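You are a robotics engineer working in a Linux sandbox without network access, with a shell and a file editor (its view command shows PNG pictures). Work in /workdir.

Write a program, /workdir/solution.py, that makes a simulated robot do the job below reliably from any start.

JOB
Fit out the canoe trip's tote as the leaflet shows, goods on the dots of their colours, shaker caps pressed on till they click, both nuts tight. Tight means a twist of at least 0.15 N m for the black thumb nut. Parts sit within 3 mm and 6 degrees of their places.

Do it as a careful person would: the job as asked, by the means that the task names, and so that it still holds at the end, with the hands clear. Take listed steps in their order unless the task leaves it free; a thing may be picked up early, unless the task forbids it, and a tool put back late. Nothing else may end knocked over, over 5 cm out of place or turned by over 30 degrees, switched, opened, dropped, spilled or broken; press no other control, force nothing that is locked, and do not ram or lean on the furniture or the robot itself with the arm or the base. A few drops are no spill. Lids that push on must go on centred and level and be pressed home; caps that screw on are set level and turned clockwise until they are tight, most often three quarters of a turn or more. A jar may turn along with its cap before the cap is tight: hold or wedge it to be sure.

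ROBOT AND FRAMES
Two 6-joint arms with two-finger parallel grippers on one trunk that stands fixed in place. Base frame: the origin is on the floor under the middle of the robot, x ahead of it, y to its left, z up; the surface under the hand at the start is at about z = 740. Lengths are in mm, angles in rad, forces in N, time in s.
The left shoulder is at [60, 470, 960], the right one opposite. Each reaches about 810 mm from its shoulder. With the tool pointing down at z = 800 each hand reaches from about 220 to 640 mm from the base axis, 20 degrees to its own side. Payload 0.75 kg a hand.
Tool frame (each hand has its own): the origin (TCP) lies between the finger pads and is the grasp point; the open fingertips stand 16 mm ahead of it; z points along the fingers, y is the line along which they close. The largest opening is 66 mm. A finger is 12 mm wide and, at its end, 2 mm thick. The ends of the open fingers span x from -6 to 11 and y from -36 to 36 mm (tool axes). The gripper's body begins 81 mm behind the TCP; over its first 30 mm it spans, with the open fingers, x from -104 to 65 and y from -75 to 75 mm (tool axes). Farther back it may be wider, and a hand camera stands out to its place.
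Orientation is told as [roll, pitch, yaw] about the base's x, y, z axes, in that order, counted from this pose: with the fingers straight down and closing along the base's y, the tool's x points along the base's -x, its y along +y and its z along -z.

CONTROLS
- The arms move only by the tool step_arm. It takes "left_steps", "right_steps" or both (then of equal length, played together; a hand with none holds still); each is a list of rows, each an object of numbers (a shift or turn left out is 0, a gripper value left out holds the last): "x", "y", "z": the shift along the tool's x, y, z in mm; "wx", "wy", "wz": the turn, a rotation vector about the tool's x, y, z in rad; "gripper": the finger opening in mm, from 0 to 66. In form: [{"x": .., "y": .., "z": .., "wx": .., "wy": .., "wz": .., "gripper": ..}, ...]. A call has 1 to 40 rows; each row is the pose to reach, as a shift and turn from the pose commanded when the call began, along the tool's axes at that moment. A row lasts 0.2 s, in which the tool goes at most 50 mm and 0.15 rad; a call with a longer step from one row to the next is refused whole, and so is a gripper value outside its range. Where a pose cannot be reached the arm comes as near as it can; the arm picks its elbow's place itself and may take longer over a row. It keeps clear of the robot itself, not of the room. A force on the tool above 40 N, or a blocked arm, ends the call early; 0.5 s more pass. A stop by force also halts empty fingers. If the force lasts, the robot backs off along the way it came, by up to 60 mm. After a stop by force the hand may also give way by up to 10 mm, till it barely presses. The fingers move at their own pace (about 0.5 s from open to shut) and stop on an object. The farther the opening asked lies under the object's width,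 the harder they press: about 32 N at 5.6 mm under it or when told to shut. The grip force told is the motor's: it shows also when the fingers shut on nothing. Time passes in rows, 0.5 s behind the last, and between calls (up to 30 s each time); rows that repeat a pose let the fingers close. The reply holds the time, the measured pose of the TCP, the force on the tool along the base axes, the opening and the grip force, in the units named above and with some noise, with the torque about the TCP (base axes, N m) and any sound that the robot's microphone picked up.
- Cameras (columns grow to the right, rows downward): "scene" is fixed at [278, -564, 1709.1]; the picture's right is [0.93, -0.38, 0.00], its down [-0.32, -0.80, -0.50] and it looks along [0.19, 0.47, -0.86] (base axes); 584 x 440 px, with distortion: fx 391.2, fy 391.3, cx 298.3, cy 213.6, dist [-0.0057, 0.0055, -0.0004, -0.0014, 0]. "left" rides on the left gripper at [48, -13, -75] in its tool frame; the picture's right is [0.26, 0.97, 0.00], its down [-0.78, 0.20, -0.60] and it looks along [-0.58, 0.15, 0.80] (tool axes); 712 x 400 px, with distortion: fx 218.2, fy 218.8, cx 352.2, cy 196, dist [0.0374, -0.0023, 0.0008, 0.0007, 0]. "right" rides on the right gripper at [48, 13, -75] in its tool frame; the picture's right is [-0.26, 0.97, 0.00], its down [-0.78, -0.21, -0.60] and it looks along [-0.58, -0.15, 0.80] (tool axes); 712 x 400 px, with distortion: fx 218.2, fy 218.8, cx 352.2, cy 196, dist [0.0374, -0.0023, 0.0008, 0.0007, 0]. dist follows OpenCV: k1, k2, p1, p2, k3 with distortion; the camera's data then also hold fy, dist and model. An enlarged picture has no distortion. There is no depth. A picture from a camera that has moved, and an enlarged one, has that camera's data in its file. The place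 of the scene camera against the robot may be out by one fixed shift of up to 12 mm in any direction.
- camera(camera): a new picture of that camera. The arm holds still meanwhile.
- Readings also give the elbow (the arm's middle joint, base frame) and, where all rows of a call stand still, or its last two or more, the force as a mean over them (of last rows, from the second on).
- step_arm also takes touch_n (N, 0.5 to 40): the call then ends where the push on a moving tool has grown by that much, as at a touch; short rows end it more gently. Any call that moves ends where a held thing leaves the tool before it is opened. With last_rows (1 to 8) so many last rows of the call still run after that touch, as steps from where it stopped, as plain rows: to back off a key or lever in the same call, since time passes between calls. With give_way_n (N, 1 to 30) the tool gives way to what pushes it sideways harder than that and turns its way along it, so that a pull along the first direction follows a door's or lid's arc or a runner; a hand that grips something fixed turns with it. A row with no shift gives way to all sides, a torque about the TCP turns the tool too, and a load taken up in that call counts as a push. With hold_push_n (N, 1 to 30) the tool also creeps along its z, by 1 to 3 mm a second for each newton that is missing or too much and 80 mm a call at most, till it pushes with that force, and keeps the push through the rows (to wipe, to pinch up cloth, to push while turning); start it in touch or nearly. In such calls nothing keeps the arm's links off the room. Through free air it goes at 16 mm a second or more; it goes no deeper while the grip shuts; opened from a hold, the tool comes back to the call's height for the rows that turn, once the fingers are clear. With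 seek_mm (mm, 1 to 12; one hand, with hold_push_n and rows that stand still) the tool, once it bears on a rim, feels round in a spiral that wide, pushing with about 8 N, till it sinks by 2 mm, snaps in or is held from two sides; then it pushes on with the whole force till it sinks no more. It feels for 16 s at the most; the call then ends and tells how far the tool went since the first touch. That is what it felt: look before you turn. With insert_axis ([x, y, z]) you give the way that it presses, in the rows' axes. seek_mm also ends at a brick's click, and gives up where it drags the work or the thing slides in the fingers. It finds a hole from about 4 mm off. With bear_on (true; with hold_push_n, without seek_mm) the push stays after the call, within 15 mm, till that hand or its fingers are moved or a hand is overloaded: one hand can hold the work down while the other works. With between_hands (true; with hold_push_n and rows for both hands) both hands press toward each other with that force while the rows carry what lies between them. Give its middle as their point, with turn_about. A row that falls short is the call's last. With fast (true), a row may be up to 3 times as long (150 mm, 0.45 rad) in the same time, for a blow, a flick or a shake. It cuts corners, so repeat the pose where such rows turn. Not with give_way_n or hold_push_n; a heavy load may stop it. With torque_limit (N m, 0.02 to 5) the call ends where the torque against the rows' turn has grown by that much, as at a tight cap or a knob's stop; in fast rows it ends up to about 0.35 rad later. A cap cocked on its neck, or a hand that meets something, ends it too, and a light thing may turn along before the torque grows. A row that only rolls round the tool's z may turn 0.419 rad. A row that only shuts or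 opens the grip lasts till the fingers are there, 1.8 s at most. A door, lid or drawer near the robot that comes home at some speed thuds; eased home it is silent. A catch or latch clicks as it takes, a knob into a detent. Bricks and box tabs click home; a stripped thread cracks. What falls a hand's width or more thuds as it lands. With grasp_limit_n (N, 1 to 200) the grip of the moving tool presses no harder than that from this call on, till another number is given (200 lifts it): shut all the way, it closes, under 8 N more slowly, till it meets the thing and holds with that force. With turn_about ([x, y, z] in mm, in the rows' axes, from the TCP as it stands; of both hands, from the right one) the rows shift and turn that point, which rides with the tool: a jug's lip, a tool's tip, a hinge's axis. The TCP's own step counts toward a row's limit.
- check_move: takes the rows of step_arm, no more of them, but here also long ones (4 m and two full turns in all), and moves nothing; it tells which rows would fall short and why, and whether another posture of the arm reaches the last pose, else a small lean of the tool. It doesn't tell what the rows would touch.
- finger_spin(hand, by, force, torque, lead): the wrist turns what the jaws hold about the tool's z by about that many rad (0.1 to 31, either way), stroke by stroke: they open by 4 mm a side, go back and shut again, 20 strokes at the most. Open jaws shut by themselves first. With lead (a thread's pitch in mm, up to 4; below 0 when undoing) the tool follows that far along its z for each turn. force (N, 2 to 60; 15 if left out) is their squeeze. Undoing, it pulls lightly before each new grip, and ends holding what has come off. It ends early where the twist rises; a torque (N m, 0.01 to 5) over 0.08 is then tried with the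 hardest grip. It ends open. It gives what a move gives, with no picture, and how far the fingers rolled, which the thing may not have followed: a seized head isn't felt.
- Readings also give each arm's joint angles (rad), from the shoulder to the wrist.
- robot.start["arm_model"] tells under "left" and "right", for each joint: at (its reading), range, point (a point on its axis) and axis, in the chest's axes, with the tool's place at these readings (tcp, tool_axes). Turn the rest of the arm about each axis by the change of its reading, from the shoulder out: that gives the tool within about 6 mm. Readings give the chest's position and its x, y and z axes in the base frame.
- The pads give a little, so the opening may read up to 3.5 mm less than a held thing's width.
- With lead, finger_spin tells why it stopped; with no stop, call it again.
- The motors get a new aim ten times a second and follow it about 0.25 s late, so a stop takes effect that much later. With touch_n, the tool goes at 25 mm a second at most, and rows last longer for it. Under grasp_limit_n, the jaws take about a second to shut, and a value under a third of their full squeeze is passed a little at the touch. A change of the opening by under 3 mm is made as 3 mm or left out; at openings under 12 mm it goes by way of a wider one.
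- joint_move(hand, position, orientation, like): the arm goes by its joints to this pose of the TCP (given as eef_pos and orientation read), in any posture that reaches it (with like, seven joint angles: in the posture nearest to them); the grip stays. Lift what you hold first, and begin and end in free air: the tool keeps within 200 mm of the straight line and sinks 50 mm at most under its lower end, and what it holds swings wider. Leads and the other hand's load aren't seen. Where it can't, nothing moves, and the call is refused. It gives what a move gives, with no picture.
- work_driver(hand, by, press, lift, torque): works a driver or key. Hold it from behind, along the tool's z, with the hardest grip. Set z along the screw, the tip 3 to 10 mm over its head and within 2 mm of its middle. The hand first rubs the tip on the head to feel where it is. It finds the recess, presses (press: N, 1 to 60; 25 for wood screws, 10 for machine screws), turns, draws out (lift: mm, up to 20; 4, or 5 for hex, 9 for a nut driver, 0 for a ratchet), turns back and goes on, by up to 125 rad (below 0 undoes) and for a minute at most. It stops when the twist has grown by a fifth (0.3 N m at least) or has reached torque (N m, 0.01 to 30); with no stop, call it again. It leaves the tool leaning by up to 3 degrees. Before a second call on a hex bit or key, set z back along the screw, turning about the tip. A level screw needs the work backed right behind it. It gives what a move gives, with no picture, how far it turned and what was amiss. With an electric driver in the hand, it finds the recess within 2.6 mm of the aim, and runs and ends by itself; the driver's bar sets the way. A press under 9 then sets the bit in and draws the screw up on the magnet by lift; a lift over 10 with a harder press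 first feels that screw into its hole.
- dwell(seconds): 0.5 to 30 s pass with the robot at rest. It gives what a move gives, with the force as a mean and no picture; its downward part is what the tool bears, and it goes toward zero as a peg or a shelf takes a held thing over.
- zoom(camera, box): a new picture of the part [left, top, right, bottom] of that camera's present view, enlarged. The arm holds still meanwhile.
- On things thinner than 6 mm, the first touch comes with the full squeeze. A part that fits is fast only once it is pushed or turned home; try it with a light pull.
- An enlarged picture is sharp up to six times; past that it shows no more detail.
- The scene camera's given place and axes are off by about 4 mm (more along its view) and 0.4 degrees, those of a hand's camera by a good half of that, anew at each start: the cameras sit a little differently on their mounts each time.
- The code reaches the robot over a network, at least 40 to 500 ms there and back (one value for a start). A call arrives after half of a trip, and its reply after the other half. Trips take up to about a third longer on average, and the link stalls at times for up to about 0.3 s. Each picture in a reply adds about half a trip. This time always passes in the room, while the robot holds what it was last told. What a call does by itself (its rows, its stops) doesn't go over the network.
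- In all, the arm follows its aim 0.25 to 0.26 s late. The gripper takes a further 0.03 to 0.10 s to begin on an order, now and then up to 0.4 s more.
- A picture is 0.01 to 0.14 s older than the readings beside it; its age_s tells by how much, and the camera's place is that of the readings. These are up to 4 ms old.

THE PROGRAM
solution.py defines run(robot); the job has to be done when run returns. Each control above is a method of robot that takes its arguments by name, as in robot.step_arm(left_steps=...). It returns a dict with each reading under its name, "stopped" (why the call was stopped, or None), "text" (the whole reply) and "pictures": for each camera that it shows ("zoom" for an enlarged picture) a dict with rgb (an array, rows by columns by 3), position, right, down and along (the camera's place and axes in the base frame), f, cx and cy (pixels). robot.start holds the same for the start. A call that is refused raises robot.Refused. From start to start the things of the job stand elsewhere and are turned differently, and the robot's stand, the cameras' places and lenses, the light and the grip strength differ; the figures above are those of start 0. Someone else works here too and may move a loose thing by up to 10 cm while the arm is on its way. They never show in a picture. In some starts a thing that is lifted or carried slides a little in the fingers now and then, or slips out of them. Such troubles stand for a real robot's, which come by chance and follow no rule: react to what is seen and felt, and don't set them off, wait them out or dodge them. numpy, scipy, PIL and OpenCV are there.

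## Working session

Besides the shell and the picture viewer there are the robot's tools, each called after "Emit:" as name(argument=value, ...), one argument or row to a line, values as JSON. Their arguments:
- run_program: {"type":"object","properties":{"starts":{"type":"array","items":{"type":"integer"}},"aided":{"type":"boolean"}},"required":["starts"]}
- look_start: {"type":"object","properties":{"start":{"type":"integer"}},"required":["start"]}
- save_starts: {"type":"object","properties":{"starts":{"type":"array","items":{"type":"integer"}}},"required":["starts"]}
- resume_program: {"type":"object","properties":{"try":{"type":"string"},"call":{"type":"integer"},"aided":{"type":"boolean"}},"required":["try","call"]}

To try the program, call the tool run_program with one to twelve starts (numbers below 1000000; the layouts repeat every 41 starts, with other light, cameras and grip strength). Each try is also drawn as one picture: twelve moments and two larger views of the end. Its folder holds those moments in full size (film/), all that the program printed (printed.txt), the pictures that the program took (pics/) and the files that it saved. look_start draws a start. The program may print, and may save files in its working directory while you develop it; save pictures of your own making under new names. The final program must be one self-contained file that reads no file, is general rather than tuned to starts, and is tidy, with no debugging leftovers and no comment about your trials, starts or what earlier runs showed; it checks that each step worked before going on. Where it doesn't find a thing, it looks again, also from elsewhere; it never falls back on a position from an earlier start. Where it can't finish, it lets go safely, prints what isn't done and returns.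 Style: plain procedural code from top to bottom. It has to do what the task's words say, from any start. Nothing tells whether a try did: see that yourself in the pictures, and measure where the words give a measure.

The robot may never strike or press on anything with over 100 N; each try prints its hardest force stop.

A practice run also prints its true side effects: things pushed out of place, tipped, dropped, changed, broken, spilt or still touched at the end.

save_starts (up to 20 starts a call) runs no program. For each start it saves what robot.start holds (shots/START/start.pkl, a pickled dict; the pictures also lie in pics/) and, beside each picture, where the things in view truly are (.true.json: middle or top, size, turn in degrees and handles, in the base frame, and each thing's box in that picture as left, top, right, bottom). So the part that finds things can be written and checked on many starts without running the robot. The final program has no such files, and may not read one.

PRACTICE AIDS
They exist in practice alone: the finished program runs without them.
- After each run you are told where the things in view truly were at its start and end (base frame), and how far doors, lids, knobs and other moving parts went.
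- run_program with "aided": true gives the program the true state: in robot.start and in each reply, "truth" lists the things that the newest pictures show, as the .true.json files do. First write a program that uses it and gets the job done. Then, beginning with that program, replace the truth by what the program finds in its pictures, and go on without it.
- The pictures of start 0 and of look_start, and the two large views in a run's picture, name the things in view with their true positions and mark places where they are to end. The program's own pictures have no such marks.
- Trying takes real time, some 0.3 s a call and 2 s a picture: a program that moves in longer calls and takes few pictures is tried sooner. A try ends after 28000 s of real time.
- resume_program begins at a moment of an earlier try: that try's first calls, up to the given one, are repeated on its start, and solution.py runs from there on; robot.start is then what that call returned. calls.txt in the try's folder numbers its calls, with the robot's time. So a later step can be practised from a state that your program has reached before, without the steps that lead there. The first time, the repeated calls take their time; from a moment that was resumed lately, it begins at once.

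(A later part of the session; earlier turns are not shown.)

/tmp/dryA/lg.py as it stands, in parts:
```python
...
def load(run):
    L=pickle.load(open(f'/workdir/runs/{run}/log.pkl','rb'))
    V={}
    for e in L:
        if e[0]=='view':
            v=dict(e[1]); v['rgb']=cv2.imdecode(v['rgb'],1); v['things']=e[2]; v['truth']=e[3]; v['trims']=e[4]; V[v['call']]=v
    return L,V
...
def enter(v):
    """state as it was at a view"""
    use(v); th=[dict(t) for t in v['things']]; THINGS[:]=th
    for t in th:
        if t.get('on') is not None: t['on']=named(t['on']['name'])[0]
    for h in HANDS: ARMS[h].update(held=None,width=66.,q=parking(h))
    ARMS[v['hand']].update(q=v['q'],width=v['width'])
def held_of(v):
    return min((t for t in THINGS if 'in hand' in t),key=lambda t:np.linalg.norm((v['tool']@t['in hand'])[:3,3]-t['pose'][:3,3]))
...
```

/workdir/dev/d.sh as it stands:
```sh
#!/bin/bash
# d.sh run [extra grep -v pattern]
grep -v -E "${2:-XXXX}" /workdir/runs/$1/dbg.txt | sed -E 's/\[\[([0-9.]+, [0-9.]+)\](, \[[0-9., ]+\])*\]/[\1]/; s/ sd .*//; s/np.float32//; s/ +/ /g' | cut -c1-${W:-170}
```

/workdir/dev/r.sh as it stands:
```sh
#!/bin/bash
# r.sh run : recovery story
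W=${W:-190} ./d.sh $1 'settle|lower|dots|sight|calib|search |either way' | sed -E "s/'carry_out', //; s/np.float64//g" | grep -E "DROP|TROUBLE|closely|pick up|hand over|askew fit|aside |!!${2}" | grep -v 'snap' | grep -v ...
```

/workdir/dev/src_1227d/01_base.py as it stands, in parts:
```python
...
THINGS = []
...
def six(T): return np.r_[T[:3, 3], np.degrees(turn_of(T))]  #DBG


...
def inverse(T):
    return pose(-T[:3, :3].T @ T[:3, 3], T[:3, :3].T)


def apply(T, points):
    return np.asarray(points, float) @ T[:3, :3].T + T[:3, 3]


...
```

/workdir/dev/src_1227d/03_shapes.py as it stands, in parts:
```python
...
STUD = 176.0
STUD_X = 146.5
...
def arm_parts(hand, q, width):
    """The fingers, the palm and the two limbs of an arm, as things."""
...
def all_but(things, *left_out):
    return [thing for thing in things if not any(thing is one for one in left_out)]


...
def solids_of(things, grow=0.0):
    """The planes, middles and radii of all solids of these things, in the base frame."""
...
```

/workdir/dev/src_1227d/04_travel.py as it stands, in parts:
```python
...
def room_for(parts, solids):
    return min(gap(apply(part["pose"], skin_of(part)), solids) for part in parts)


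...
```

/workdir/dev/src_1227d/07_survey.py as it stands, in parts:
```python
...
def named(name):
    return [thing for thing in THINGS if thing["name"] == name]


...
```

Emit:
run_program(
  starts=[217,218,219,220,221,222,223,224,225,226,227,228],
)

```text
start 217: the program ran to its end; ended at 1949 s after 927 calls; force stops 0; side effects: none; picture: runs/061_start217/film.png
truly, at the start (base frame, mm): plywood tote middle [469.0, 68.0, 828.0], turned -87.0 degrees; long divider middle [470.0, 270.0, 778.0], turned 0.0 degrees; short divider middle [470.0, 310.0, 778.0], turned 0.0 degrees; short divider middle [470.0, 350.0, 778.0], turned 0.0 degrees; short divider middle [470.0, 390.0, 778.0], turned 0.0 degrees; salt shaker middle [697.0, -292.0, 782.0], turned 139.0 degrees; pepper shaker middle [502.0, -137.0, 782.0], turned -18.0 degrees; cinnamon shaker middle [527.0, -345.0, 782.0], turned 1.0 degrees; chili shaker middle [430.0, -216.0, 782.0], turned -42.0 degrees; oil flask middle [640.0, -405.0, 797.0], turned -147.0 degrees; syrup flask middle [621.0, -91.0, 797.0], turned 72.0 degrees; soap flask middle [612.0, -181.0, 797.0], turned 87.0 degrees; match tin middle [602.0, 29.0, 787.0], turned -30.0 degrees; carrying bar middle [334.0, 13.0, 748.0], turned -85.0 degrees; shaker cap middle [353.0, -206.0, 747.0], turned -79.0 degrees; shaker cap middle [424.0, -332.0, 747.0], turned -65.0 degrees
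truly, at the end (base frame, mm): plywood tote middle [371.0, 49.0, 828.0], turned -90.0 degrees; long divider middle [371.0, 49.0, 779.0], turned -90.0 degrees; short divider middle [372.0, -17.0, 779.0], turned 0.0 degrees; short divider middle [371.0, 49.0, 779.0], turned 0.0 degrees; short divider middle [371.0, 115.0, 779.0], turned 0.0 degrees; salt shaker middle [338.0, 147.0, 791.0], turned -171.0 degrees; pepper shaker middle [337.0, 82.0, 791.0], turned 2.0 degrees; cinnamon shaker middle [338.0, 14.0, 791.0], turned 41.0 degrees; chili shaker middle [339.0, -52.0, 791.0], turned -62.0 degrees; oil flask middle [404.0, 149.0, 806.0], turned 33.0 degrees; soap flask middle [405.0, 17.0, 806.0], turned 107.0 degrees; match tin middle [405.0, -49.0, 796.0], turned -40.0 degrees; carrying bar middle [371.0, 49.0, 898.0], turned -90.0 degrees; shaker cap middle [337.0, 82.0, 831.0], turned -58.0 degrees; shaker cap middle [338.0, 147.0, 831.0], turned 35.0 degrees; shaker cap middle [339.0, -52.0, 831.0], turned -127.0 degrees

start 218: the program ran to its end; ended at 2093 s after 909 calls; force stops 0; side effects: none; picture: runs/061_start218/film.png
truly, at the start (base frame, mm): plywood tote middle [514.0, 54.0, 828.0], turned 86.0 degrees; long divider middle [420.0, 270.0, 778.0], turned 0.0 degrees; short divider middle [420.0, 310.0, 778.0], turned 0.0 degrees; short divider middle [420.0, 350.0, 778.0], turned 0.0 degrees; short divider middle [420.0, 390.0, 778.0], turned 0.0 degrees; salt shaker middle [353.0, -35.0, 782.0], turned -69.0 degrees; pepper shaker middle [692.0, -351.0, 782.0], turned -3.0 degrees; cinnamon shaker middle [396.0, -484.0, 782.0], turned -24.0 degrees; chili shaker middle [346.0, 104.0, 782.0], turned -86.0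 degrees; oil flask middle [316.0, -308.0, 797.0], turned -25.0 degrees; syrup flask middle [599.0, -185.0, 797.0], turned -92.0 degrees; soap flask middle [531.0, -263.0, 797.0], turned -82.0 degrees; match tin middle [428.0, -259.0, 787.0], turned -25.0 degrees; carrying bar middle [259.0, 85.0, 748.0], turned -93.0 degrees; shaker cap middle [511.0, -160.0, 747.0], turned 127.0 degrees; shaker cap middle [426.0, -164.0, 747.0], turned -36.0 degrees
truly, at the end (base frame, mm): plywood tote middle [402.0, 67.0, 828.0], turned 67.0 degrees; long divider middle [402.0, 68.0, 779.0], turned -113.0 degrees; short divider middle [376.0, 7.0, 779.0], turned -23.0 degrees; short divider middle [402.0, 67.0, 779.0], turned -23.0 degrees; short divider middle [428.0, 128.0, 779.0], turned -23.0 degrees; salt shaker middle [394.0, -36.0, 791.0], turned -12.0 degrees; pepper shaker middle [419.0, 25.0, 791.0], turned 64.0 degrees; cinnamon shaker middle [446.0, 85.0, 791.0], turned -18.0 degrees; chili shaker middle [471.0, 145.0, 791.0], turned 61.0 degrees; oil flask middle [333.0, -10.0, 806.0], turned 2.0 degrees; syrup flask middle [359.0, 51.0, 806.0], turned -65.0 degrees; soap flask middle [384.0, 111.0, 806.0], turned -46.0 degrees; match tin middle [410.0, 172.0, 796.0], turned 81.0 degrees; carrying bar middle [402.0, 67.0, 898.0], turned -113.0 degrees; shaker cap middle [446.0, 85.0, 831.0], turned 144.0 degrees; shaker cap middle [419.0, 25.0, 831.0], turned -20.0 degrees

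start 219: the program ran to its end; ended at 1983 s after 989 calls; force stops 0; side effects: none; picture: runs/061_start219/film.png
truly, at the start (base frame, mm): plywood tote middle [506.0, 55.0, 828.0], turned -90.0 degrees; long divider middle [520.0, 270.0, 778.0], turned 0.0 degrees; short divider middle [520.0, 310.0, 778.0], turned 0.0 degrees; short divider middle [520.0, 350.0, 778.0], turned 0.0 degrees; short divider middle [520.0, 390.0, 778.0], turned 0.0 degrees; salt shaker middle [799.0, -288.0, 782.0], turned 66.0 degrees; pepper shaker middle [599.0, -338.0, 782.0], turned 174.0 degrees; cinnamon shaker middle [507.0, -154.0, 782.0], turned -173.0 degrees; chili shaker middle [373.0, -371.0, 782.0], turned 103.0 degrees; oil flask middle [554.0, -433.0, 797.0], turned -92.0 degrees; syrup flask middle [520.0, -269.0, 797.0], turned -10.0 degrees; soap flask middle [600.0, -235.0, 797.0], turned -52.0 degrees; match tin middle [632.0, -104.0, 787.0], turned 36.0 degrees; carrying bar middle [363.0, 38.0, 748.0], turned -88.0 degrees; shaker cap middle [402.0, -234.0, 747.0], turned 111.0 degrees; shaker cap middle [465.0, -444.0, 747.0], turned 61.0 degrees
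truly, at the end (base frame, mm): plywood tote middle [404.0, 83.0, 828.0], turned -91.0 degrees; long divider middle [404.0, 83.0, 779.0], turned -91.0 degrees; short divider middle [403.0, 17.0, 779.0], turned -1.0 degrees; short divider middle [405.0, 83.0, 779.0], turned -1.0 degrees; short divider middle [405.0, 149.0, 779.0], turned -1.0 degrees; salt shaker middle [373.0, 183.0, 791.0], turned -68.0 degrees; pepper shaker middle [372.0, 117.0, 791.0], turned -155.0 degrees; cinnamon shaker middle [370.0, 50.0, 791.0], turned -152.0 degrees; chili shaker middle [372.0, -16.0, 791.0], turned 95.0 degrees; oil flask middle [438.0, 183.0, 806.0], turned 59.0 degrees; syrup flask middle [438.0, 115.0, 806.0], turned 31.0 degrees; soap flask middle [438.0, 51.0, 806.0], turned -22.0 degrees; match tin middle [436.0, -17.0, 796.0], turned 46.0 degrees; carrying bar middle [404.0, 82.0, 898.0], turned -91.0 degrees; shaker cap middle [372.0, 117.0, 831.0], turned 112.0 degrees; shaker cap middle [373.0, 183.0, 831.0], turned 120.0 degrees

start 220: the program ran to its end; ended at 2073 s after 974 calls; force stops 0; side effects: none; picture: runs/061_start220/film.png
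truly, at the start (base frame, mm): plywood tote middle [401.0, 50.0, 828.0], turned -91.0 degrees; long divider middle [420.0, 270.0, 778.0], turned 0.0 degrees; short divider middle [420.0, 310.0, 778.0], turned 0.0 degrees; short divider middle [420.0, 350.0, 778.0], turned 0.0 degrees; short divider middle [420.0, 390.0, 778.0], turned 0.0 degrees; salt shaker middle [383.0, -222.0, 782.0], turned -180.0 degrees; pepper shaker middle [555.0, -1.0, 782.0], turned 124.0 degrees; cinnamon shaker middle [636.0, -448.0, 782.0], turned -158.0 degrees; chili shaker middle [357.0, -298.0, 782.0], turned -142.0 degrees; oil flask middle [619.0, -254.0, 797.0], turned 154.0 degrees; syrup flask middle [628.0, -132.0, 797.0], turned -61.0 degrees; soap flask middle [542.0, -363.0, 797.0], turned -85.0 degrees; match tin middle [544.0, -287.0, 787.0], turned -98.0 degrees; carrying bar middle [280.0, 84.0, 748.0], turned -93.0 degrees; shaker cap middle [443.0, -478.0, 747.0], turned 133.0 degrees; shaker cap middle [524.0, -192.0, 747.0], turned -156.0 degrees
truly, at the end (base frame, mm): plywood tote middle [401.0, 49.0, 828.0], turned -91.0 degrees; long divider middle [402.0, 50.0, 779.0], turned 89.0 degrees; short divider middle [400.0, -17.0, 779.0], turned -1.0 degrees; short divider middle [402.0, 49.0, 779.0], turned -1.0 degrees; short divider middle [403.0, 115.0, 779.0], turned -1.0 degrees; salt shaker middle [371.0, 150.0, 791.0], turned -92.0 degrees; pepper shaker middle [369.0, 83.0, 791.0], turned 113.0 degrees; cinnamon shaker middle [367.0, 16.0, 791.0], turned -109.0 degrees; chili shaker middle [368.0, -48.0, 791.0], turned -163.0 degrees; oil flask middle [437.0, 147.0, 806.0], turned -158.0 degrees; syrup flask middle [435.0, 83.0, 806.0], turned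 -43.0 degrees; soap flask middle [434.0, 16.0, 806.0], turned -66.0 degrees; match tin middle [432.0, -50.0, 796.0], turned -49.0 degrees; carrying bar middle [402.0, 49.0, 898.0], turned -91.0 degrees; shaker cap middle [371.0, 150.0, 831.0], turned -100.0 degrees; shaker cap middle [369.0, 83.0, 831.0], turned -123.0 degrees
Mishap: the cap isn't where it was.

start 221: the program ran to its end; ended at 2041 s after 995 calls; force stops 0; side effects: none; picture: runs/061_start221/film.png
truly, at the start (base frame, mm): plywood tote middle [496.0, 66.0, 828.0], turned 91.0 degrees; long divider middle [420.0, 270.0, 778.0], turned 0.0 degrees; short divider middle [420.0, 310.0, 778.0], turned 0.0 degrees; short divider middle [420.0, 350.0, 778.0], turned 0.0 degrees; short divider middle [420.0, 390.0, 778.0], turned 0.0 degrees; salt shaker middle [383.0, -248.0, 782.0], turned -172.0 degrees; pepper shaker middle [628.0, -429.0, 782.0], turned -26.0 degrees; cinnamon shaker middle [705.0, -302.0, 782.0], turned -104.0 degrees; chili shaker middle [544.0, -161.0, 782.0], turned -99.0 degrees; oil flask middle [408.0, -335.0, 797.0], turned -77.0 degrees; syrup flask middle [541.0, -245.0, 797.0], turned -129.0 degrees; soap flask middle [522.0, -334.0, 797.0], turned -94.0 degrees; match tin middle [695.0, -226.0, 787.0], turned -10.0 degrees; carrying bar middle [313.0, 16.0, 748.0], turned 92.0 degrees; shaker cap middle [282.0, -251.0, 747.0], turned -110.0 degrees; shaker cap middle [276.0, -341.0, 747.0], turned -133.0 degrees
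truly, at the end (base frame, mm): plywood tote middle [321.0, 75.0, 828.0], turned 90.0 degrees; long divider middle [321.0, 76.0, 779.0], turned -90.0 degrees; short divider middle [321.0, 9.0, 779.0], turned 0.0 degrees; short divider middle [321.0, 75.0, 779.0], turned 0.0 degrees; short divider middle [321.0, 141.0, 779.0], turned 0.0 degrees; salt shaker middle [353.0, -22.0, 791.0], turned -153.0 degrees; pepper shaker middle [354.0, 42.0, 791.0], turned 24.0 degrees; cinnamon shaker middle [354.0, 109.0, 791.0], turned -16.0 degrees; oil flask middle [288.0, -23.0, 806.0], turned -27.0 degrees; syrup flask middle [288.0, 42.0, 806.0], turned -89.0 degrees; soap flask middle [289.0, 109.0, 806.0], turned -44.0 degrees; match tin middle [288.0, 175.0, 796.0], turned 50.0 degrees; carrying bar middle [322.0, 74.0, 898.0], turned 90.0 degrees; shaker cap middle [354.0, 109.0, 831.0], turned -22.0 degrees; shaker cap middle [353.0, -22.0, 831.0], turned 126.0 degrees; shaker cap middle [354.0, 174.0, 831.0], turned -36.0 degrees
Mishap: the cinnamon shaker isn't where it was.

start 222: the program ran to its end; ended at 2409 s after 1190 calls; force stops 0; side effects: none; picture: runs/061_start222/film.png
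truly, at the start (base frame, mm): plywood tote middle [412.0, 44.0, 828.0], turned -88.0 degrees; long divider middle [420.0, 270.0, 778.0], turned 0.0 degrees; short divider middle [420.0, 310.0, 778.0], turned 0.0 degrees; short divider middle [420.0, 350.0, 778.0], turned 0.0 degrees; short divider middle [420.0, 390.0, 778.0], turned 0.0 degrees; salt shaker middle [342.0, -260.0, 782.0], turned 19.0 degrees; pepper shaker middle [506.0, -460.0, 782.0], turned 111.0 degrees; cinnamon shaker middle [485.0, -234.0, 782.0], turned -156.0 degrees; chili shaker middle [367.0, -156.0, 782.0], turned -101.0 degrees; oil flask middle [693.0, -343.0, 797.0], turned -66.0 degrees; syrup flask middle [548.0, 112.0, 797.0], turned -150.0 degrees; soap flask middle [431.0, -320.0, 797.0], turned -36.0 degrees; match tin middle [670.0, -210.0, 787.0], turned 131.0 degrees; carrying bar middle [270.0, -9.0, 748.0], turned -85.0 degrees; shaker cap middle [566.0, -156.0, 747.0], turned -140.0 degrees; shaker cap middle [270.0, -279.0, 747.0], turned -96.0 degrees
truly, at the end (base frame, mm): plywood tote middle [413.0, 44.0, 828.0], turned -88.0 degrees; long divider middle [412.0, 44.0, 779.0], turned 92.0 degrees; short divider middle [415.0, -22.0, 779.0], turned 2.0 degrees; short divider middle [413.0, 44.0, 779.0], turned 2.0 degrees; short divider middle [410.0, 110.0, 779.0], turned 2.0 degrees; salt shaker middle [376.0, 141.0, 791.0], turned 72.0 degrees; pepper shaker middle [378.0, 75.0, 791.0], turned 164.0 degrees; cinnamon shaker middle [380.0, 10.0, 791.0], turned -135.0 degrees; chili shaker middle [384.0, -56.0, 791.0], turned -149.0 degrees; oil flask middle [441.0, 144.0, 806.0], turned -4.0 degrees; syrup flask middle [445.0, 79.0, 806.0], turned -158.0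 degrees; soap flask middle [447.0, 13.0, 806.0], turned -4.0 degrees; match tin middle [449.0, -54.0, 796.0], turned 103.0 degrees; carrying bar middle [413.0, 44.0, 898.0], turned -88.0 degrees; shaker cap middle [380.0, 10.0, 831.0], turned -118.0 degrees; shaker cap middle [378.0, 75.0, 831.0], turned -123.0 degrees
Mishap: the short divider doesn't go in.

start 223: the program ran to its end; ended at 2655 s after 1353 calls; force stops 0; side effects: none; picture: runs/061_start223/film.png
truly, at the start (base frame, mm): plywood tote middle [418.0, 8.0, 828.0], turned -88.0 degrees; long divider middle [420.0, 220.0, 778.0], turned 0.0 degrees; short divider middle [420.0, 260.0, 778.0], turned 0.0 degrees; short divider middle [420.0, 300.0, 778.0], turned 0.0 degrees; short divider middle [420.0, 340.0, 778.0], turned 0.0 degrees; salt shaker middle [446.0, -375.0, 782.0], turned -86.0 degrees; pepper shaker middle [350.0, -376.0, 782.0], turned -22.0 degrees; cinnamon shaker middle [366.0, -276.0, 782.0], turned -82.0 degrees; chili shaker middle [587.0, -81.0, 782.0], turned -95.0 degrees; oil flask middle [569.0, -490.0, 797.0], turned -97.0 degrees; syrup flask middle [582.0, 20.0, 797.0], turned -79.0 degrees; soap flask middle [661.0, -305.0, 797.0], turned 86.0 degrees; match tin middle [539.0, -326.0, 787.0], turned -78.0 degrees; carrying bar middle [255.0, -7.0, 748.0], turned -87.0 degrees; shaker cap middle [487.0, -448.0, 747.0], turned -32.0 degrees; shaker cap middle [385.0, -199.0, 747.0], turned 17.0 degrees
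truly, at the end (base frame, mm): plywood tote middle [403.0, 33.0, 828.0], turned -90.0 degrees; long divider middle [403.0, 33.0, 779.0], turned 90.0 degrees; short divider middle [403.0, -33.0, 779.0], turned 0.0 degrees; short divider middle [403.0, 33.0, 779.0], turned 0.0 degrees; short divider middle [403.0, 99.0, 779.0], turned 0.0 degrees; salt shaker middle [370.0, 133.0, 791.0], turned -6.0 degrees; pepper shaker middle [369.0, 65.0, 791.0], turned 17.0 degrees; cinnamon shaker middle [369.0, 0.0, 791.0], turned -58.0 degrees; chili shaker middle [370.0, -65.0, 791.0], turned -175.0 degrees; oil flask middle [436.0, 131.0, 806.0], turned -37.0 degrees; syrup flask middle [436.0, 66.0, 806.0], turned -78.0 degrees; soap flask middle [436.0, 1.0, 806.0], turned 113.0 degrees; match tin middle [436.0, -65.0, 796.0], turned -28.0 degrees; carrying bar middle [403.0, 33.0, 898.0], turned -90.0 degrees; shaker cap middle [370.0, -65.0, 831.0], turned 36.0 degrees; shaker cap middle [369.0, 65.0, 831.0], turned 33.0 degrees
Mishap: the short divider doesn't go in.
Mishap: the right hand was stopped on its way.
Mishap: the right hand can't reach along its line.

start 224: the program ran to its end; ended at 2049 s after 1036 calls; force stops 0; side effects: none; picture: runs/061_start224/film.png
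truly, at the start (base frame, mm): plywood tote middle [425.0, 72.0, 828.0], turned -79.0 degrees; long divider middle [420.0, 270.0, 778.0], turned 0.0 degrees; short divider middle [420.0, 310.0, 778.0], turned 0.0 degrees; short divider middle [420.0, 350.0, 778.0], turned 0.0 degrees; short divider middle [420.0, 390.0, 778.0], turned 0.0 degrees; salt shaker middle [479.0, -346.0, 782.0], turned 71.0 degrees; pepper shaker middle [629.0, 65.0, 782.0], turned 98.0 degrees; cinnamon shaker middle [430.0, -237.0, 782.0], turned -67.0 degrees; chili shaker middle [473.0, -151.0, 782.0], turned 118.0 degrees; oil flask middle [323.0, -435.0, 797.0], turned -108.0 degrees; syrup flask middle [334.0, -243.0, 797.0], turned 70.0 degrees; soap flask middle [543.0, -269.0, 797.0], turned 167.0 degrees; match tin middle [599.0, -34.0, 787.0], turned -116.0 degrees; carrying bar middle [255.0, 69.0, 748.0], turned -88.0 degrees; shaker cap middle [349.0, -158.0, 747.0], turned 127.0 degrees; shaker cap middle [604.0, -155.0, 747.0], turned 102.0 degrees
truly, at the end (base frame, mm): plywood tote middle [407.0, 70.0, 828.0], turned -101.0 degrees; long divider middle [407.0, 70.0, 779.0], turned -101.0 degrees; short divider middle [394.0, 5.0, 779.0], turned -11.0 degrees; short divider middle [407.0, 70.0, 779.0], turned -11.0 degrees; short divider middle [420.0, 134.0, 779.0], turned -11.0 degrees; salt shaker middle [394.0, 172.0, 791.0], turned -137.0 degrees; pepper shaker middle [381.0, 109.0, 791.0], turned 157.0 degrees; cinnamon shaker middle [369.0, 45.0, 791.0], turned -48.0 degrees; chili shaker middle [355.0, -20.0, 791.0], turned 87.0 degrees; oil flask middle [458.0, 161.0, 806.0], turned 50.0 degrees; syrup flask middle [447.0, 97.0, 806.0], turned 69.0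 degrees; soap flask middle [433.0, 31.0, 806.0], turned -165.0 degrees; match tin middle [420.0, -34.0, 796.0], turned -168.0 degrees; carrying bar middle [407.0, 69.0, 898.0], turned -101.0 degrees; shaker cap middle [381.0, 109.0, 831.0], turned 136.0 degrees; shaker cap middle [394.0, 172.0, 831.0], turned 121.0 degrees
Mishap: the cap isn't where it was.

start 225: the program ran to its end; ended at 1820 s after 891 calls; force stops 0; side effects: none; picture: runs/061_start225/film.png
truly, at the start (base frame, mm): plywood tote middle [420.0, 73.0, 828.0], turned -88.0 degrees; long divider middle [420.0, 270.0, 778.0], turned 0.0 degrees; short divider middle [420.0, 310.0, 778.0], turned 0.0 degrees; short divider middle [420.0, 350.0, 778.0], turned 0.0 degrees; short divider middle [420.0, 390.0, 778.0], turned 0.0 degrees; salt shaker middle [630.0, -284.0, 782.0], turned 86.0 degrees; pepper shaker middle [381.0, -360.0, 782.0], turned -157.0 degrees; cinnamon shaker middle [549.0, -366.0, 782.0], turned 65.0 degrees; chili shaker middle [561.0, 88.0, 782.0], turned 5.0 degrees; oil flask middle [687.0, -182.0, 797.0], turned 7.0 degrees; syrup flask middle [562.0, -93.0, 797.0], turned -15.0 degrees; soap flask middle [549.0, -227.0, 797.0], turned -63.0 degrees; match tin middle [372.0, -214.0, 787.0], turned -17.0 degrees; carrying bar middle [273.0, 37.0, 748.0], turned -99.0 degrees; shaker cap middle [451.0, -240.0, 747.0], turned 103.0 degrees; shaker cap middle [295.0, -419.0, 747.0], turned 77.0 degrees
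truly, at the end (base frame, mm): plywood tote middle [420.0, 73.0, 828.0], turned -88.0 degrees; long divider middle [420.0, 74.0, 779.0], turned -88.0 degrees; short divider middle [421.0, 8.0, 779.0], turned 2.0 degrees; short divider middle [420.0, 73.0, 779.0], turned 1.0 degrees; short divider middle [418.0, 139.0, 779.0], turned 1.0 degrees; pepper shaker middle [387.0, 107.0, 791.0], turned -106.0 degrees; cinnamon shaker middle [389.0, 40.0, 791.0], turned 107.0 degrees; chili shaker middle [390.0, -26.0, 791.0], turned -4.0 degrees; oil flask middle [451.0, 174.0, 806.0], turned -152.0 degrees; syrup flask middle [452.0, 109.0, 806.0], turned -4.0 degrees; soap flask middle [454.0, 43.0, 806.0], turned -42.0 degrees; match tin middle [455.0, -24.0, 796.0], turned -16.0 degrees; carrying bar middle [420.0, 72.0, 898.0], turned -89.0 degrees; shaker cap middle [389.0, 40.0, 831.0], turned 125.0 degrees; shaker cap middle [384.0, 171.0, 831.0], turned 168.0 degrees; shaker cap middle [390.0, -26.0, 831.0], turned 179.0 degrees

start 226: the program ran to its end; ended at 3129 s after 1407 calls; force stops 0; side effects: none; picture: runs/061_start226/film.png
truly, at the start (base frame, mm): plywood tote middle [425.0, -32.0, 828.0], turned 90.0 degrees; long divider middle [420.0, 170.0, 778.0], turned 0.0 degrees; short divider middle [420.0, 210.0, 778.0], turned 0.0 degrees; short divider middle [420.0, 250.0, 778.0], turned 0.0 degrees; short divider middle [420.0, 290.0, 778.0], turned 0.0 degrees; salt shaker middle [451.0, -257.0, 782.0], turned 8.0 degrees; pepper shaker middle [558.0, 6.0, 782.0], turned -54.0 degrees; cinnamon shaker middle [607.0, -239.0, 782.0], turned 136.0 degrees; chili shaker middle [582.0, -539.0, 782.0], turned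 -57.0 degrees; oil flask middle [433.0, -544.0, 797.0], turned 117.0 degrees; syrup flask middle [361.0, -236.0, 797.0], turned -136.0 degrees; soap flask middle [534.0, -357.0, 797.0], turned 126.0 degrees; match tin middle [570.0, -75.0, 787.0], turned -12.0 degrees; carrying bar middle [265.0, -27.0, 748.0], turned -89.0 degrees; shaker cap middle [361.0, -360.0, 747.0], turned -24.0 degrees; shaker cap middle [272.0, -308.0, 747.0], turned -134.0 degrees
truly, at the end (base frame, mm): plywood tote middle [321.0, -20.0, 828.0], turned 78.0 degrees; long divider middle [321.0, -20.0, 779.0], turned -101.0 degrees; short divider middle [308.0, -85.0, 779.0], turned 168.0 degrees; short divider middle [321.0, -21.0, 779.0], turned -11.0 degrees; short divider middle [335.0, 44.0, 779.0], turned -12.0 degrees; salt shaker middle [332.0, -124.0, 791.0], turned 26.0 degrees; pepper shaker middle [346.0, -59.0, 791.0], turned 4.0 degrees; cinnamon shaker middle [359.0, 6.0, 791.0], turned -166.0 degrees; chili shaker middle [373.0, 71.0, 791.0], turned 41.0 degrees; oil flask middle [269.0, -111.0, 806.0], turned -165.0 degrees; syrup flask middle [282.0, -47.0, 806.0], turned -109.0 degrees; soap flask middle [296.0, 19.0, 806.0], turned 174.0 degrees; match tin middle [309.0, 84.0, 796.0], turned 15.0 degrees; carrying bar middle [322.0, -21.0, 898.0], turned -102.0 degrees; shaker cap middle [359.0, 6.0, 831.0], turned 3.0 degrees; shaker cap middle [346.0, -59.0, 831.0], turned -127.0 degrees
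Mishap: the left hand can't reach along its line.
Mishap: the bar doesn't go in.

start 227: the program ran to its end; ended at 1885 s after 877 calls; force stops 0; side effects: none; picture: runs/061_start227/film.png
truly, at the start (base frame, mm): plywood tote middle [479.0, 141.0, 828.0], turned 0.0 degrees; long divider middle [420.0, 270.0, 778.0], turned 0.0 degrees; short divider middle [420.0, 310.0, 778.0], turned 0.0 degrees; short divider middle [420.0, 350.0, 778.0], turned 0.0 degrees; short divider middle [420.0, 390.0, 778.0], turned 0.0 degrees; salt shaker middle [627.0, -289.0, 782.0], turned -90.0 degrees; pepper shaker middle [431.0, -129.0, 782.0], turned -17.0 degrees; cinnamon shaker middle [617.0, -404.0, 782.0], turned 34.0 degrees; chili shaker middle [483.0, -233.0, 782.0], turned 101.0 degrees; oil flask middle [558.0, -292.0, 797.0], turned 179.0 degrees; syrup flask middle [604.0, -131.0, 797.0], turned -101.0 degrees; soap flask middle [377.0, -406.0, 797.0], turned -6.0 degrees; match tin middle [520.0, -1.0, 787.0], turned -92.0 degrees; carrying bar middle [251.0, 60.0, 748.0], turned -91.0 degrees; shaker cap middle [290.0, -258.0, 747.0], turned -90.0 degrees; shaker cap middle [366.0, -309.0, 747.0], turned 82.0 degrees
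truly, at the end (base frame, mm): plywood tote middle [306.0, 13.0, 828.0], turned -88.0 degrees; long divider middle [306.0, 13.0, 779.0], turned -88.0 degrees; short divider middle [309.0, -53.0, 779.0], turned 2.0 degrees; short divider middle [306.0, 13.0, 779.0], turned 2.0 degrees; short divider middle [304.0, 79.0, 779.0], turned 2.0 degrees; salt shaker middle [271.0, 110.0, 791.0], turned -49.0 degrees; pepper shaker middle [272.0, 45.0, 791.0], turned 4.0 degrees; cinnamon shaker middle [274.0, -20.0, 791.0], turned 85.0 degrees; chili shaker middle [276.0, -86.0, 791.0], turned 92.0 degrees; oil flask middle [336.0, 114.0, 806.0], turned -160.0 degrees; syrup flask middle [338.0, 47.0, 806.0], turned -71.0 degrees; soap flask middle [341.0, -19.0, 806.0], turned 45.0 degrees; match tin middle [342.0, -85.0, 796.0], turned -81.0 degrees; carrying bar middle [307.0, 13.0, 898.0], turned -88.0 degrees; shaker cap middle [272.0, 45.0, 831.0], turned -69.0 degrees; shaker cap middle [274.0, -20.0, 831.0], turned 112.0 degrees

start 228: the program ran to its end; ended at 2439 s after 1283 calls; force stops 0; side effects: none; picture: runs/061_start228/film.png
truly, at the start (base frame, mm): plywood tote middle [459.0, -1.0, 828.0], turned -86.0 degrees; long divider middle [470.0, 220.0, 778.0], turned 0.0 degrees; short divider middle [470.0, 260.0, 778.0], turned 0.0 degrees; short divider middle [470.0, 300.0, 778.0], turned 0.0 degrees; short divider middle [470.0, 340.0, 778.0], turned 0.0 degrees; salt shaker middle [690.0, -412.0, 782.0], turned -80.0 degrees; pepper shaker middle [537.0, -218.0, 782.0], turned -15.0 degrees; cinnamon shaker middle [497.0, -350.0, 782.0], turned -112.0 degrees; chili shaker middle [430.0, -221.0, 782.0], turned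 103.0 degrees; oil flask middle [619.0, -123.0, 797.0], turned 2.0 degrees; syrup flask middle [624.0, 3.0, 797.0], turned -146.0 degrees; soap flask middle [618.0, -234.0, 797.0], turned -41.0 degrees; match tin middle [715.0, -273.0, 787.0], turned 138.0 degrees; carrying bar middle [312.0, 16.0, 748.0], turned -93.0 degrees; shaker cap middle [347.0, -219.0, 747.0], turned 133.0 degrees; shaker cap middle [333.0, -485.0, 747.0], turned -115.0 degrees
truly, at the end (base frame, mm): plywood tote middle [351.0, 28.0, 828.0], turned -88.0 degrees; long divider middle [351.0, 27.0, 779.0], turned -89.0 degrees; short divider middle [352.0, -38.0, 779.0], turned 2.0 degrees; short divider middle [351.0, 27.0, 779.0], turned 2.0 degrees; short divider middle [350.0, 94.0, 779.0], turned 2.0 degrees; salt shaker middle [315.0, 125.0, 791.0], turned -28.0 degrees; pepper shaker middle [317.0, 60.0, 791.0], turned 17.0 degrees; cinnamon shaker middle [318.0, -6.0, 791.0], turned -70.0 degrees; chili shaker middle [321.0, -72.0, 791.0], turned 86.0 degrees; oil flask middle [381.0, 127.0, 806.0], turned 44.0 degrees; syrup flask middle [384.0, 62.0, 806.0], turned -136.0 degrees; soap flask middle [385.0, -3.0, 806.0], turned -8.0 degrees; match tin middle [386.0, -69.0, 796.0], turned -93.0 degrees; carrying bar middle [351.0, 27.0, 898.0], turned -89.0 degrees; shaker cap middle [317.0, 60.0, 831.0], turned 162.0 degrees; shaker cap middle [315.0, 125.0, 831.0], turned 5.0 degrees
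Mishap: the long divider doesn't go in.
Mishap: the cap isn't where it was.
Mishap: the right hand was stopped on its way.
```

```bash
cd /workdir/runs/061_start217; ls | grep -v pkl; ls film | head -20; cat printed.txt | head; cd /workdir/dev; for s in 222 223 226 228; do echo == $s; N=20 ./r.sh 061_start$s | grep -E "TROUBLE|!!" | cut -c1-210; done; grep "on dot" /workdir/runs/061_start217/dbg.txt | tail -8
```

```text
calls.txt
dbg.txt
film
film.png
pics
printed.txt
solution.py
00_0s.png
01_54s.png
02_106s.png
03_184s.png
04_299s.png
05_465s.png
06_714s.png
07_933s.png
08_1154s.png
09_1353s.png
10_1667s.png
11_1949s.png
== 222
[409 753s] TROUBLE the short divider doesn't go in ['put_short_divider', 'slot_in']
== 223
[349 673s] TROUBLE the short divider doesn't go in ['put_short_divider', 'slot_in']
[671 1327s] !! right ['stopped in row 6 (right hand): the held thing left the tool; the commanded pose is now the measured one']
[671 1327s] TROUBLE the right hand was stopped on its way ['put_good', 'travel', 'follow']
[817 1605s] TROUBLE the right hand can't reach along its line ['put_cap', 'glide']
[1344 2641s] !! left ['stopped in row 4 (left hand): the held thing left the tool; the commanded pose is now the measured one']
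== 226
[791 1722s] TROUBLE the left hand can't reach along its line ['put_bar', 'slot_in', 'glide']
[1013 2262s] TROUBLE the bar doesn't go in ['put_bar', 'slot_in']
== 228
[251 444s] TROUBLE the long divider doesn't go in ['put_long_divider', 'slot_in']
[658 1230s] TROUBLE the cap isn't where it was ['put_cap', 'fetch', 'take', 'grasp', 'look_before_grasp', 'fit_standing']
[711 1309s] !! right ['heard: thud', 'stopped in row 8 (right hand): the held thing left the tool; the commanded pose is now the measured one']
[711 1309s] TROUBLE the right hand was stopped on its way ['put_cap', 'travel', 'follow']
[591 1224s]   on dot chili shaker 1.7
[592 1224s]   on dot match tin 1.03
[595 1234s]   on dot cinnamon shaker 1.86
[596 1234s]   on dot soap flask 0.98
[597 1234s]   on dot syrup flask 1.48
[598 1234s]   on dot pepper shaker 0.87
[600 1242s]   on dot salt shaker 0.05
[604 1255s]   on dot oil flask 0.9
```

```bash
cd /workdir/dev; f() { echo == $1; W=140 ./d.sh 061_start$1 'search|sight| at \(' | awk -F'[][ ]' -v a=$2 -v b=$3 '$2>=a && $2<=b' | grep -E "${4:-.}" | head -${5:-14}; }; f 223 1325 1353 . 20; f 222 270 409 'plan|gripped|lower|KEEP' 22; f 223 200 349 'plan|gripped|lower|KEEP' 24
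```

```text
== 223
[1325 2610s] twists [0.1, 0.13, 0.2, 0.18, 0.23, 0.25, 0.28, 0.33] 0.06
[1330 2616s] fit tote 0.67 859 moved [-0.25, 0.39, 0.11, 0.17, 0.2, -0.09]
[1330 2616s] nut height 0.76 [-0.52, -0.33, 0.52]
[1332 2621s] settle left 2 0.57 [0.0]
[1334 2624s] !! left ['stopped in row 2 (left hand): the torque grew by the amount asked; the commanded pose is now the measured one']
[1334 2624s] turned 5.02 False -0.22 [1.1, -2.78, 12.64] 25.8
[1344 2641s] !! left ['stopped in row 4 (left hand): the held thing left the tool; the commanded pose is now the measured one']
[1348 2647s] twists [0.16, 0.11, 0.12, 0.19, 0.24, 0.08, -0.08, 0.0, 0.15, -0.05, 0.0, -0.03, -0.0, 0.02] 0.06
[1351 2650s] fit tote 0.7 599 moved [-1.91, -0.87, 0.3, -0.03, 0.02, 0.8]
[1351 2650s] nut height 0.75 [-0.47, -0.38, 0.61]
== 222
[276 546s] lower 53.0 [0.59, 0.28, 52.98, -0.12, -0.16, 0.14] [0.0, -0.5, 1.5]
[286 569s] lower 36.0 [1.04, 0.04, 36.62, -0.0, -0.35, 0.08] [0.2, -0.5, 1.7]
[289 572s] lower 23.0 [0.23, 0.44, 24.0, -0.1, 0.03, 0.06] [0.0, 0.6, 0.8]
[292 576s] lower 10.0 [0.34, -0.19, 9.67, 0.09, -0.1, 0.03] [0.9, -1.5, 1.9]
[295 579s] lower -3 [-0.1, -0.29, 3.28, -0.13, 0.12, -0.15] [-1.6, 0.6, 8.6]
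[310 604s] lower 53.0 [0.76, -0.93, 53.31, 0.0, -0.19, -0.07] [1.0, 0.1, 1.2]
[312 608s] lower 36.0 [0.07, 0.72, 34.67, 0.03, 0.48, 0.1] [-1.3, 1.7, 1.3]
[315 611s] lower 23.0 [0.54, 0.29, 23.73, -0.11, 0.29, 0.08] [-1.4, 1.6, 2.1]
[318 615s] lower 10.0 [0.07, 0.18, 9.95, 0.05, 0.42, 0.0] [-2.6, 0.9, 0.9]
[321 618s] lower -3 [-0.54, -0.41, 3.43, 0.05, 0.32, 0.03] [-3.8, 1.8, 9.1]
[335 640s] lower 53.0 [0.15, -0.36, 53.78, -0.19, 0.19, 0.07] [-2.8, 1.4, 0.5]
[338 647s] lower 36.0 [1.58, -0.29, 37.0, -0.19, -0.17, -0.03] [-1.9, 0.9, 1.8]
[341 650s] lower 23.0 [1.0, 0.15, 23.42, -0.5, -0.07, 0.15] [-0.5, -0.4, 1.6]
[344 654s] lower 10.0 [1.67, 0.15, 12.2, -0.41, 0.16, -0.12] [-2.0, 2.7, 1.4]
[347 657s] lower -3 [0.28, -0.23, 3.14, -0.2, 0.06, -0.3] [-6.0, 3.6, 7.8]
[361 680s] lower 53.0 [0.61, -0.41, 54.12, -0.04, -0.01, 0.11] [0.1, 0.1, 1.1]
[371 702s] lower 36.0 [0.95, 0.11, 37.77, -0.43, -0.09, -0.24] [0.0, -0.9, 2.2]
[374 706s] lower 23.0 [0.74, 0.49, 23.34, -0.34, 0.13, -0.25] [0.0, 0.6, 0.6]
[377 709s] lower 10.0 [0.59, -0.13, 11.66, -0.53, -0.04, -0.07] [0.6, -1.5, 1.3]
[380 712s] lower -3 [0.11, 0.06, 3.14, -0.49, 0.11, -0.08] [-4.8, 2.6, 7.5]
[392 730s] lower 53.0 [1.07, -0.73, 53.17, -0.31, -0.15, 0.11] [-0.1, 0.0, 1.0]
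[395 736s] lower 36.0 [0.03, 0.27, 36.19, 0.27, 0.23, 0.02] [-0.4, 1.0, 1.0]
== 223
[208 415s] lower 53.0 [0.88, -0.86, 55.94, -0.23, -0.36, -0.17] [1.7, -0.6, 1.1]
[217 435s] lower 53.0 [-0.51, -0.57, 53.78, 0.06, -0.13, 0.12] [0.5, 1.0, 0.7]
[222 446s] lower 36.0 [0.04, 0.01, 37.03, -0.06, -0.07, 0.11] [0.8, -0.4, 1.8]
[225 449s] lower 23.0 [0.04, 0.33, 23.87, 0.19, -0.01, -0.04] [1.4, 0.1, 1.5]
[228 458s] lower 10.0 [3.96, 0.32, 9.31, -0.1, -0.36, 0.1] [6.3, -4.2, 2.5]
[231 461s] lower -3 [4.23, 0.01, 0.94, -0.21, -0.38, 0.18] [-2.8, 6.7, 2.2]
[240 471s] lower 53.0 [1.13, -0.32, 53.29, -0.04, -0.16, -0.01] [2.0, -1.0, 0.2]
[245 481s] lower 36.0 [1.87, 0.01, 38.01, -0.21, -0.17, 0.21] [0.5, -0.5, 3.6]
[261 513s] lower 53.0 [0.81, -1.78, 54.8, -0.11, -0.22, -0.09] [0.5, -0.2, 0.7]
[264 520s] lower 36.0 [0.52, 0.15, 35.83, -0.12, -0.05, 0.13] [0.0, -1.2, 1.7]
[267 522s] lower 23.0 [0.77, 0.19, 23.35, 0.08, -0.07, 0.29] [0.1, -0.2, 1.8]
[270 525s] lower 10.0 [0.06, 0.81, 9.31, -0.09, -0.02, 0.24] [-2.1, 1.1, 1.2]
[273 528s] lower -3 [-0.4, 0.58, -0.28, -0.08, -0.09, -0.01] [-5.1, 4.4, 5.8]
[283 546s] lower 53.0 [-1.18, -0.2, 52.08, 0.43, 0.23, 0.2] [-0.9, 0.9, 0.1]
[288 557s] lower 36.0 [1.33, 0.14, 39.65, -0.08, -0.06, 0.05] [0.6, -0.9, 3.8]
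[296 574s] lower 36.0 [1.62, 0.36, 39.78, -0.31, -0.18, 0.04] [1.1, -1.0, 3.1]
[304 592s] lower 36.0 [0.38, -0.8, 39.26, -0.31, -0.01, -0.08] [0.4, -1.5, 3.2]
[309 603s] lower 36.0 [1.21, 0.69, 35.0, -0.2, 0.05, 0.16] [2.7, -3.7, 3.2]
[322 628s] lower 53.0 [0.39, -0.25, 54.27, 0.2, -0.38, -0.17] [0.4, -0.2, 0.8]
[324 632s] lower 36.0 [1.19, 0.27, 38.03, 0.09, -0.04, 0.16] [-0.2, 1.6, 3.1]
[343 665s] lower 53.0 [-0.12, -0.11, 53.56, -0.3, -0.09, 0.03] [0.3, -0.6, 1.4]
[346 671s] lower 36.0 [2.41, -0.53, 38.43, 0.05, -0.54, 0.1] [0.1, 1.7, 3.7]
[349 673s] KEEP trouble348
```

```bash
cd /workdir/dev; f() { echo == $1; W=150 ./d.sh 061_start$1 'search|sight' | sed 's/np.float64//g; s/\([0-9]\.[0-9][0-9]\)[0-9]*/\1/g' | awk -F'[][ ]' -v a=$2 -v b=$3 '$2>=a && $2<=b' | grep -E "${4:-.}" | head -${5:-14}; }; f 223 170 200 'plan|gripped' 5; f 223 222 240 . 14;  f 223 270 278 . 8; f 222 240 270 'plan|gripped|held' 5; f 222 292 300 . 8; cat > q64.py <<'E'
from lg import *
for run,c in [a.split(':') for a in sys.argv[1:]]:
    L,V=load(run); c=int(c); vs=[V[k] for k in sorted(V) if k>=c][:2]
    v=vs[0]; enter(v); t=held_of(v); tote=named('tote')[0]; h=v['hand']
    print(run,v['call'],h,t['name'],'grip',np.round(six(inverse(t['in hand'])),1),'q',np.round(v['q'],2))
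    for p in arm_parts(h,v['q'],v['width'])[:3]: print('  ',p['kind'],[(o['name'],round(room_for([p],solids_of([o])),1)) for o in all_but(THINGS,t) if room_for([p],solids_of([o]))<12])
    print('   stud tops in tool',np.round(apply(inverse(v['tool'])@tote['pose'],[(-STUD_X,0,STUD),(STUD_X,0,STUD)]),1).tolist())
E
python3 q64.py 061_start222:296 061_start223:274
```

```text
== 223
[184 361s] plan short divider left 0.12 0.0 False [401.66, 30.26, 749.72]
[192 379s] gripped short divider 4.0 [0.24, -0.58, 2.04, -0.0, -0.1, -0.02]
== 223
[222 446s] lower 36.0 [0.04, 0.01, 37.03, -0.06, -0.07, 0.11] [0.8, -0.4, 1.8]
[224 446s] held short divider [0.91, 398.0] 0.83 slid [-0.04, -0.02, -0.3, -0.21, -0.01, 0.18] base [0.22, -0.04, 0.76, 0.07, 0.05, -0.03]
[224 446s] at ((0.38), (37.02))
[225 449s] lower 23.0 [0.04, 0.33, 23.87, 0.19, -0.01, -0.04] [1.4, 0.1, 1.5]
[227 449s] held short divider [0.76, 337.0] 0.68 slid [0.56, -0.2, -0.91, 0.04, 0.05, 0.06] base [-0.54, 0.03, 0.71, -0.03, -0.11, -0.04]
[227 449s] held short divider [0.89, 321.0] 0.69 slid [-3.63, -0.33, -1.27, 0.04, -0.22, 0.18] base [-0.02, 0.0, 0.77, -0.07, -0.11, -0.01]
[227 449s] at ((4.29), (24.66))
[228 458s] lower 10.0 [3.96, 0.32, 9.31, -0.1, -0.36, 0.1] [6.3, -4.2, 2.5]
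[230 458s] held short divider [0.86, 263.0] 0.72 slid [-0.26, -0.13, 0.13, 0.31, -0.4, 0.15] base [0.12, -0.03, 0.84, 0.08, -0.09, 0.08]
[230 458s] at ((4.53), (9.92))
[231 461s] lower -3 [4.23, 0.01, 0.94, -0.21, -0.38, 0.18] [-2.8, 6.7, 2.2]
[233 461s] held short divider [0.79, 242.0] 0.7 slid [1.54, 0.11, 0.07, -0.13, 0.45, -0.08] base [-0.07, 0.07, 1.07, -0.05, -0.09, -0.08]
[233 461s] at ((2.77), (0.91))
[236 463s] held short divider [0.76, 447.0] 0.68 slid [0.4, 0.14, -0.06, -0.0, 0.03, -0.13] base [-0.57, 0.68, 0.7, 0.11, -0.13, 0.19]
== 223
[270 525s] lower 10.0 [0.06, 0.81, 9.31, -0.09, -0.02, 0.24] [-2.1, 1.1, 1.2]
[272 525s] held short divider [0.88, 282.0] 0.85 slid [0.64, -0.2, -0.25, 0.12, -0.57, 0.28] base [-0.04, -0.04, 0.36, -0.05, 0.04, -0.05]
[272 525s] at ((0.73), (9.77))
[273 528s] lower -3 [-0.4, 0.58, -0.28, -0.08, -0.09, -0.01] [-5.1, 4.4, 5.8]
[275 528s] held short divider [0.75, 256.0] 0.69 slid [0.35, -0.17, -1.1, 0.2, -0.23, -0.13] base [0.15, -0.07, 0.81, 0.0, -0.08, 0.04]
[275 528s] held short divider [0.84, 241.0] 0.68 slid [-4.47, -0.42, -1.07, 0.21, -0.46, 0.14] base [-0.0, 0.01, 0.81, -0.0, -0.07, 0.01]
[275 528s] at ((4.46), (0.99))
[278 536s] held short divider [0.91, 445.0] 0.68 slid [0.84, 0.13, -0.99, -0.16, -0.61, 0.05] base [-0.69, 0.84, 0.81, -0.0, -0.04, 0.02]
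== 222
[254 511s] held short divider [0.87, 334.0] 0.82 slid [-0.57, -0.08, -0.08, -0.07, -0.35, 0.1] base [0.41, -0.14, 0.76, -0.17, 0.09, -0.01]
[257 514s] held short divider [0.88, 306.0] 0.86 slid [1.34, -0.16, -1.33, 0.04, -0.45, -0.1] base [-0.56, 0.31, 0.79, -0.14, -0.25, 0.23]
[260 518s] held short divider [0.88, 275.0] 0.88 slid [1.01, -0.03, 0.11, -0.03, 0.4, -0.03] base [0.06, 0.13, 0.69, -0.06, -0.24, 0.01]
[265 525s] held short divider [0.91, 272.0] 0.84 slid [0.79, -0.12, -0.57, 0.22, -0.88, -0.25] base [0.02, -0.33, 0.62, -0.14, -0.13, -0.06]
[268 528s] held short divider [0.84, 388.0] 0.85 slid [-1.68, 0.34, 1.05, -0.12, -0.33, 0.0] base [-0.02, 0.25, 0.07, -0.06, -0.15, 0.05]
== 222
[292 576s] lower 10.0 [0.34, -0.19, 9.67, 0.09, -0.1, 0.03] [0.9, -1.5, 1.9]
[294 576s] held short divider [0.89, 272.0] 0.85 slid [0.74, -0.08, -0.0, 0.06, 0.32, 0.01] base [0.04, -0.32, 0.67, -0.22, 0.14, 0.01]
[294 576s] at ((0.55), (10.00))
[295 579s] lower -3 [-0.1, -0.29, 3.28, -0.13, 0.12, -0.15] [-1.6, 0.6, 8.6]
[296 581s] press 10 [-0.53, 0.72, -0.51] [-0.7, -1.0, 12.1]
[299 583s] held short divider [0.91, 272.0] 0.84 slid [0.78, -0.17, -0.64, 0.16, -0.92, -0.22] base [0.46, -0.22, 0.63, -0.3, 0.3, -0.28]
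[299 583s] at ((1.07), (6.05))
061_start222 298 left short divider grip [  39.4    0.4   49.6    0.2 -171.5    0.4] q [0.71 0.88 1.05 0.08 1.33 0.68]
   finger+ []
   finger- []
   left palm []
   stud tops in tool [[56.6, 79.4, -105.6], [54.3, -213.5, -104.2]]
061_start223 274 left short divider grip [ 2.850e+01 -2.000e-01  5.120e+01 -1.000e-01  1.764e+02 -3.000e-01] q [ 0.89  0.94  0.93 -0.04  1.21  0.92]
   finger+ [('long divider', 6.6)]
   finger- [('long divider', 6.6)]
   left palm []
   stud tops in tool [[20.7, 145.6, -118.4], [21.0, -147.4, -116.8]]
```

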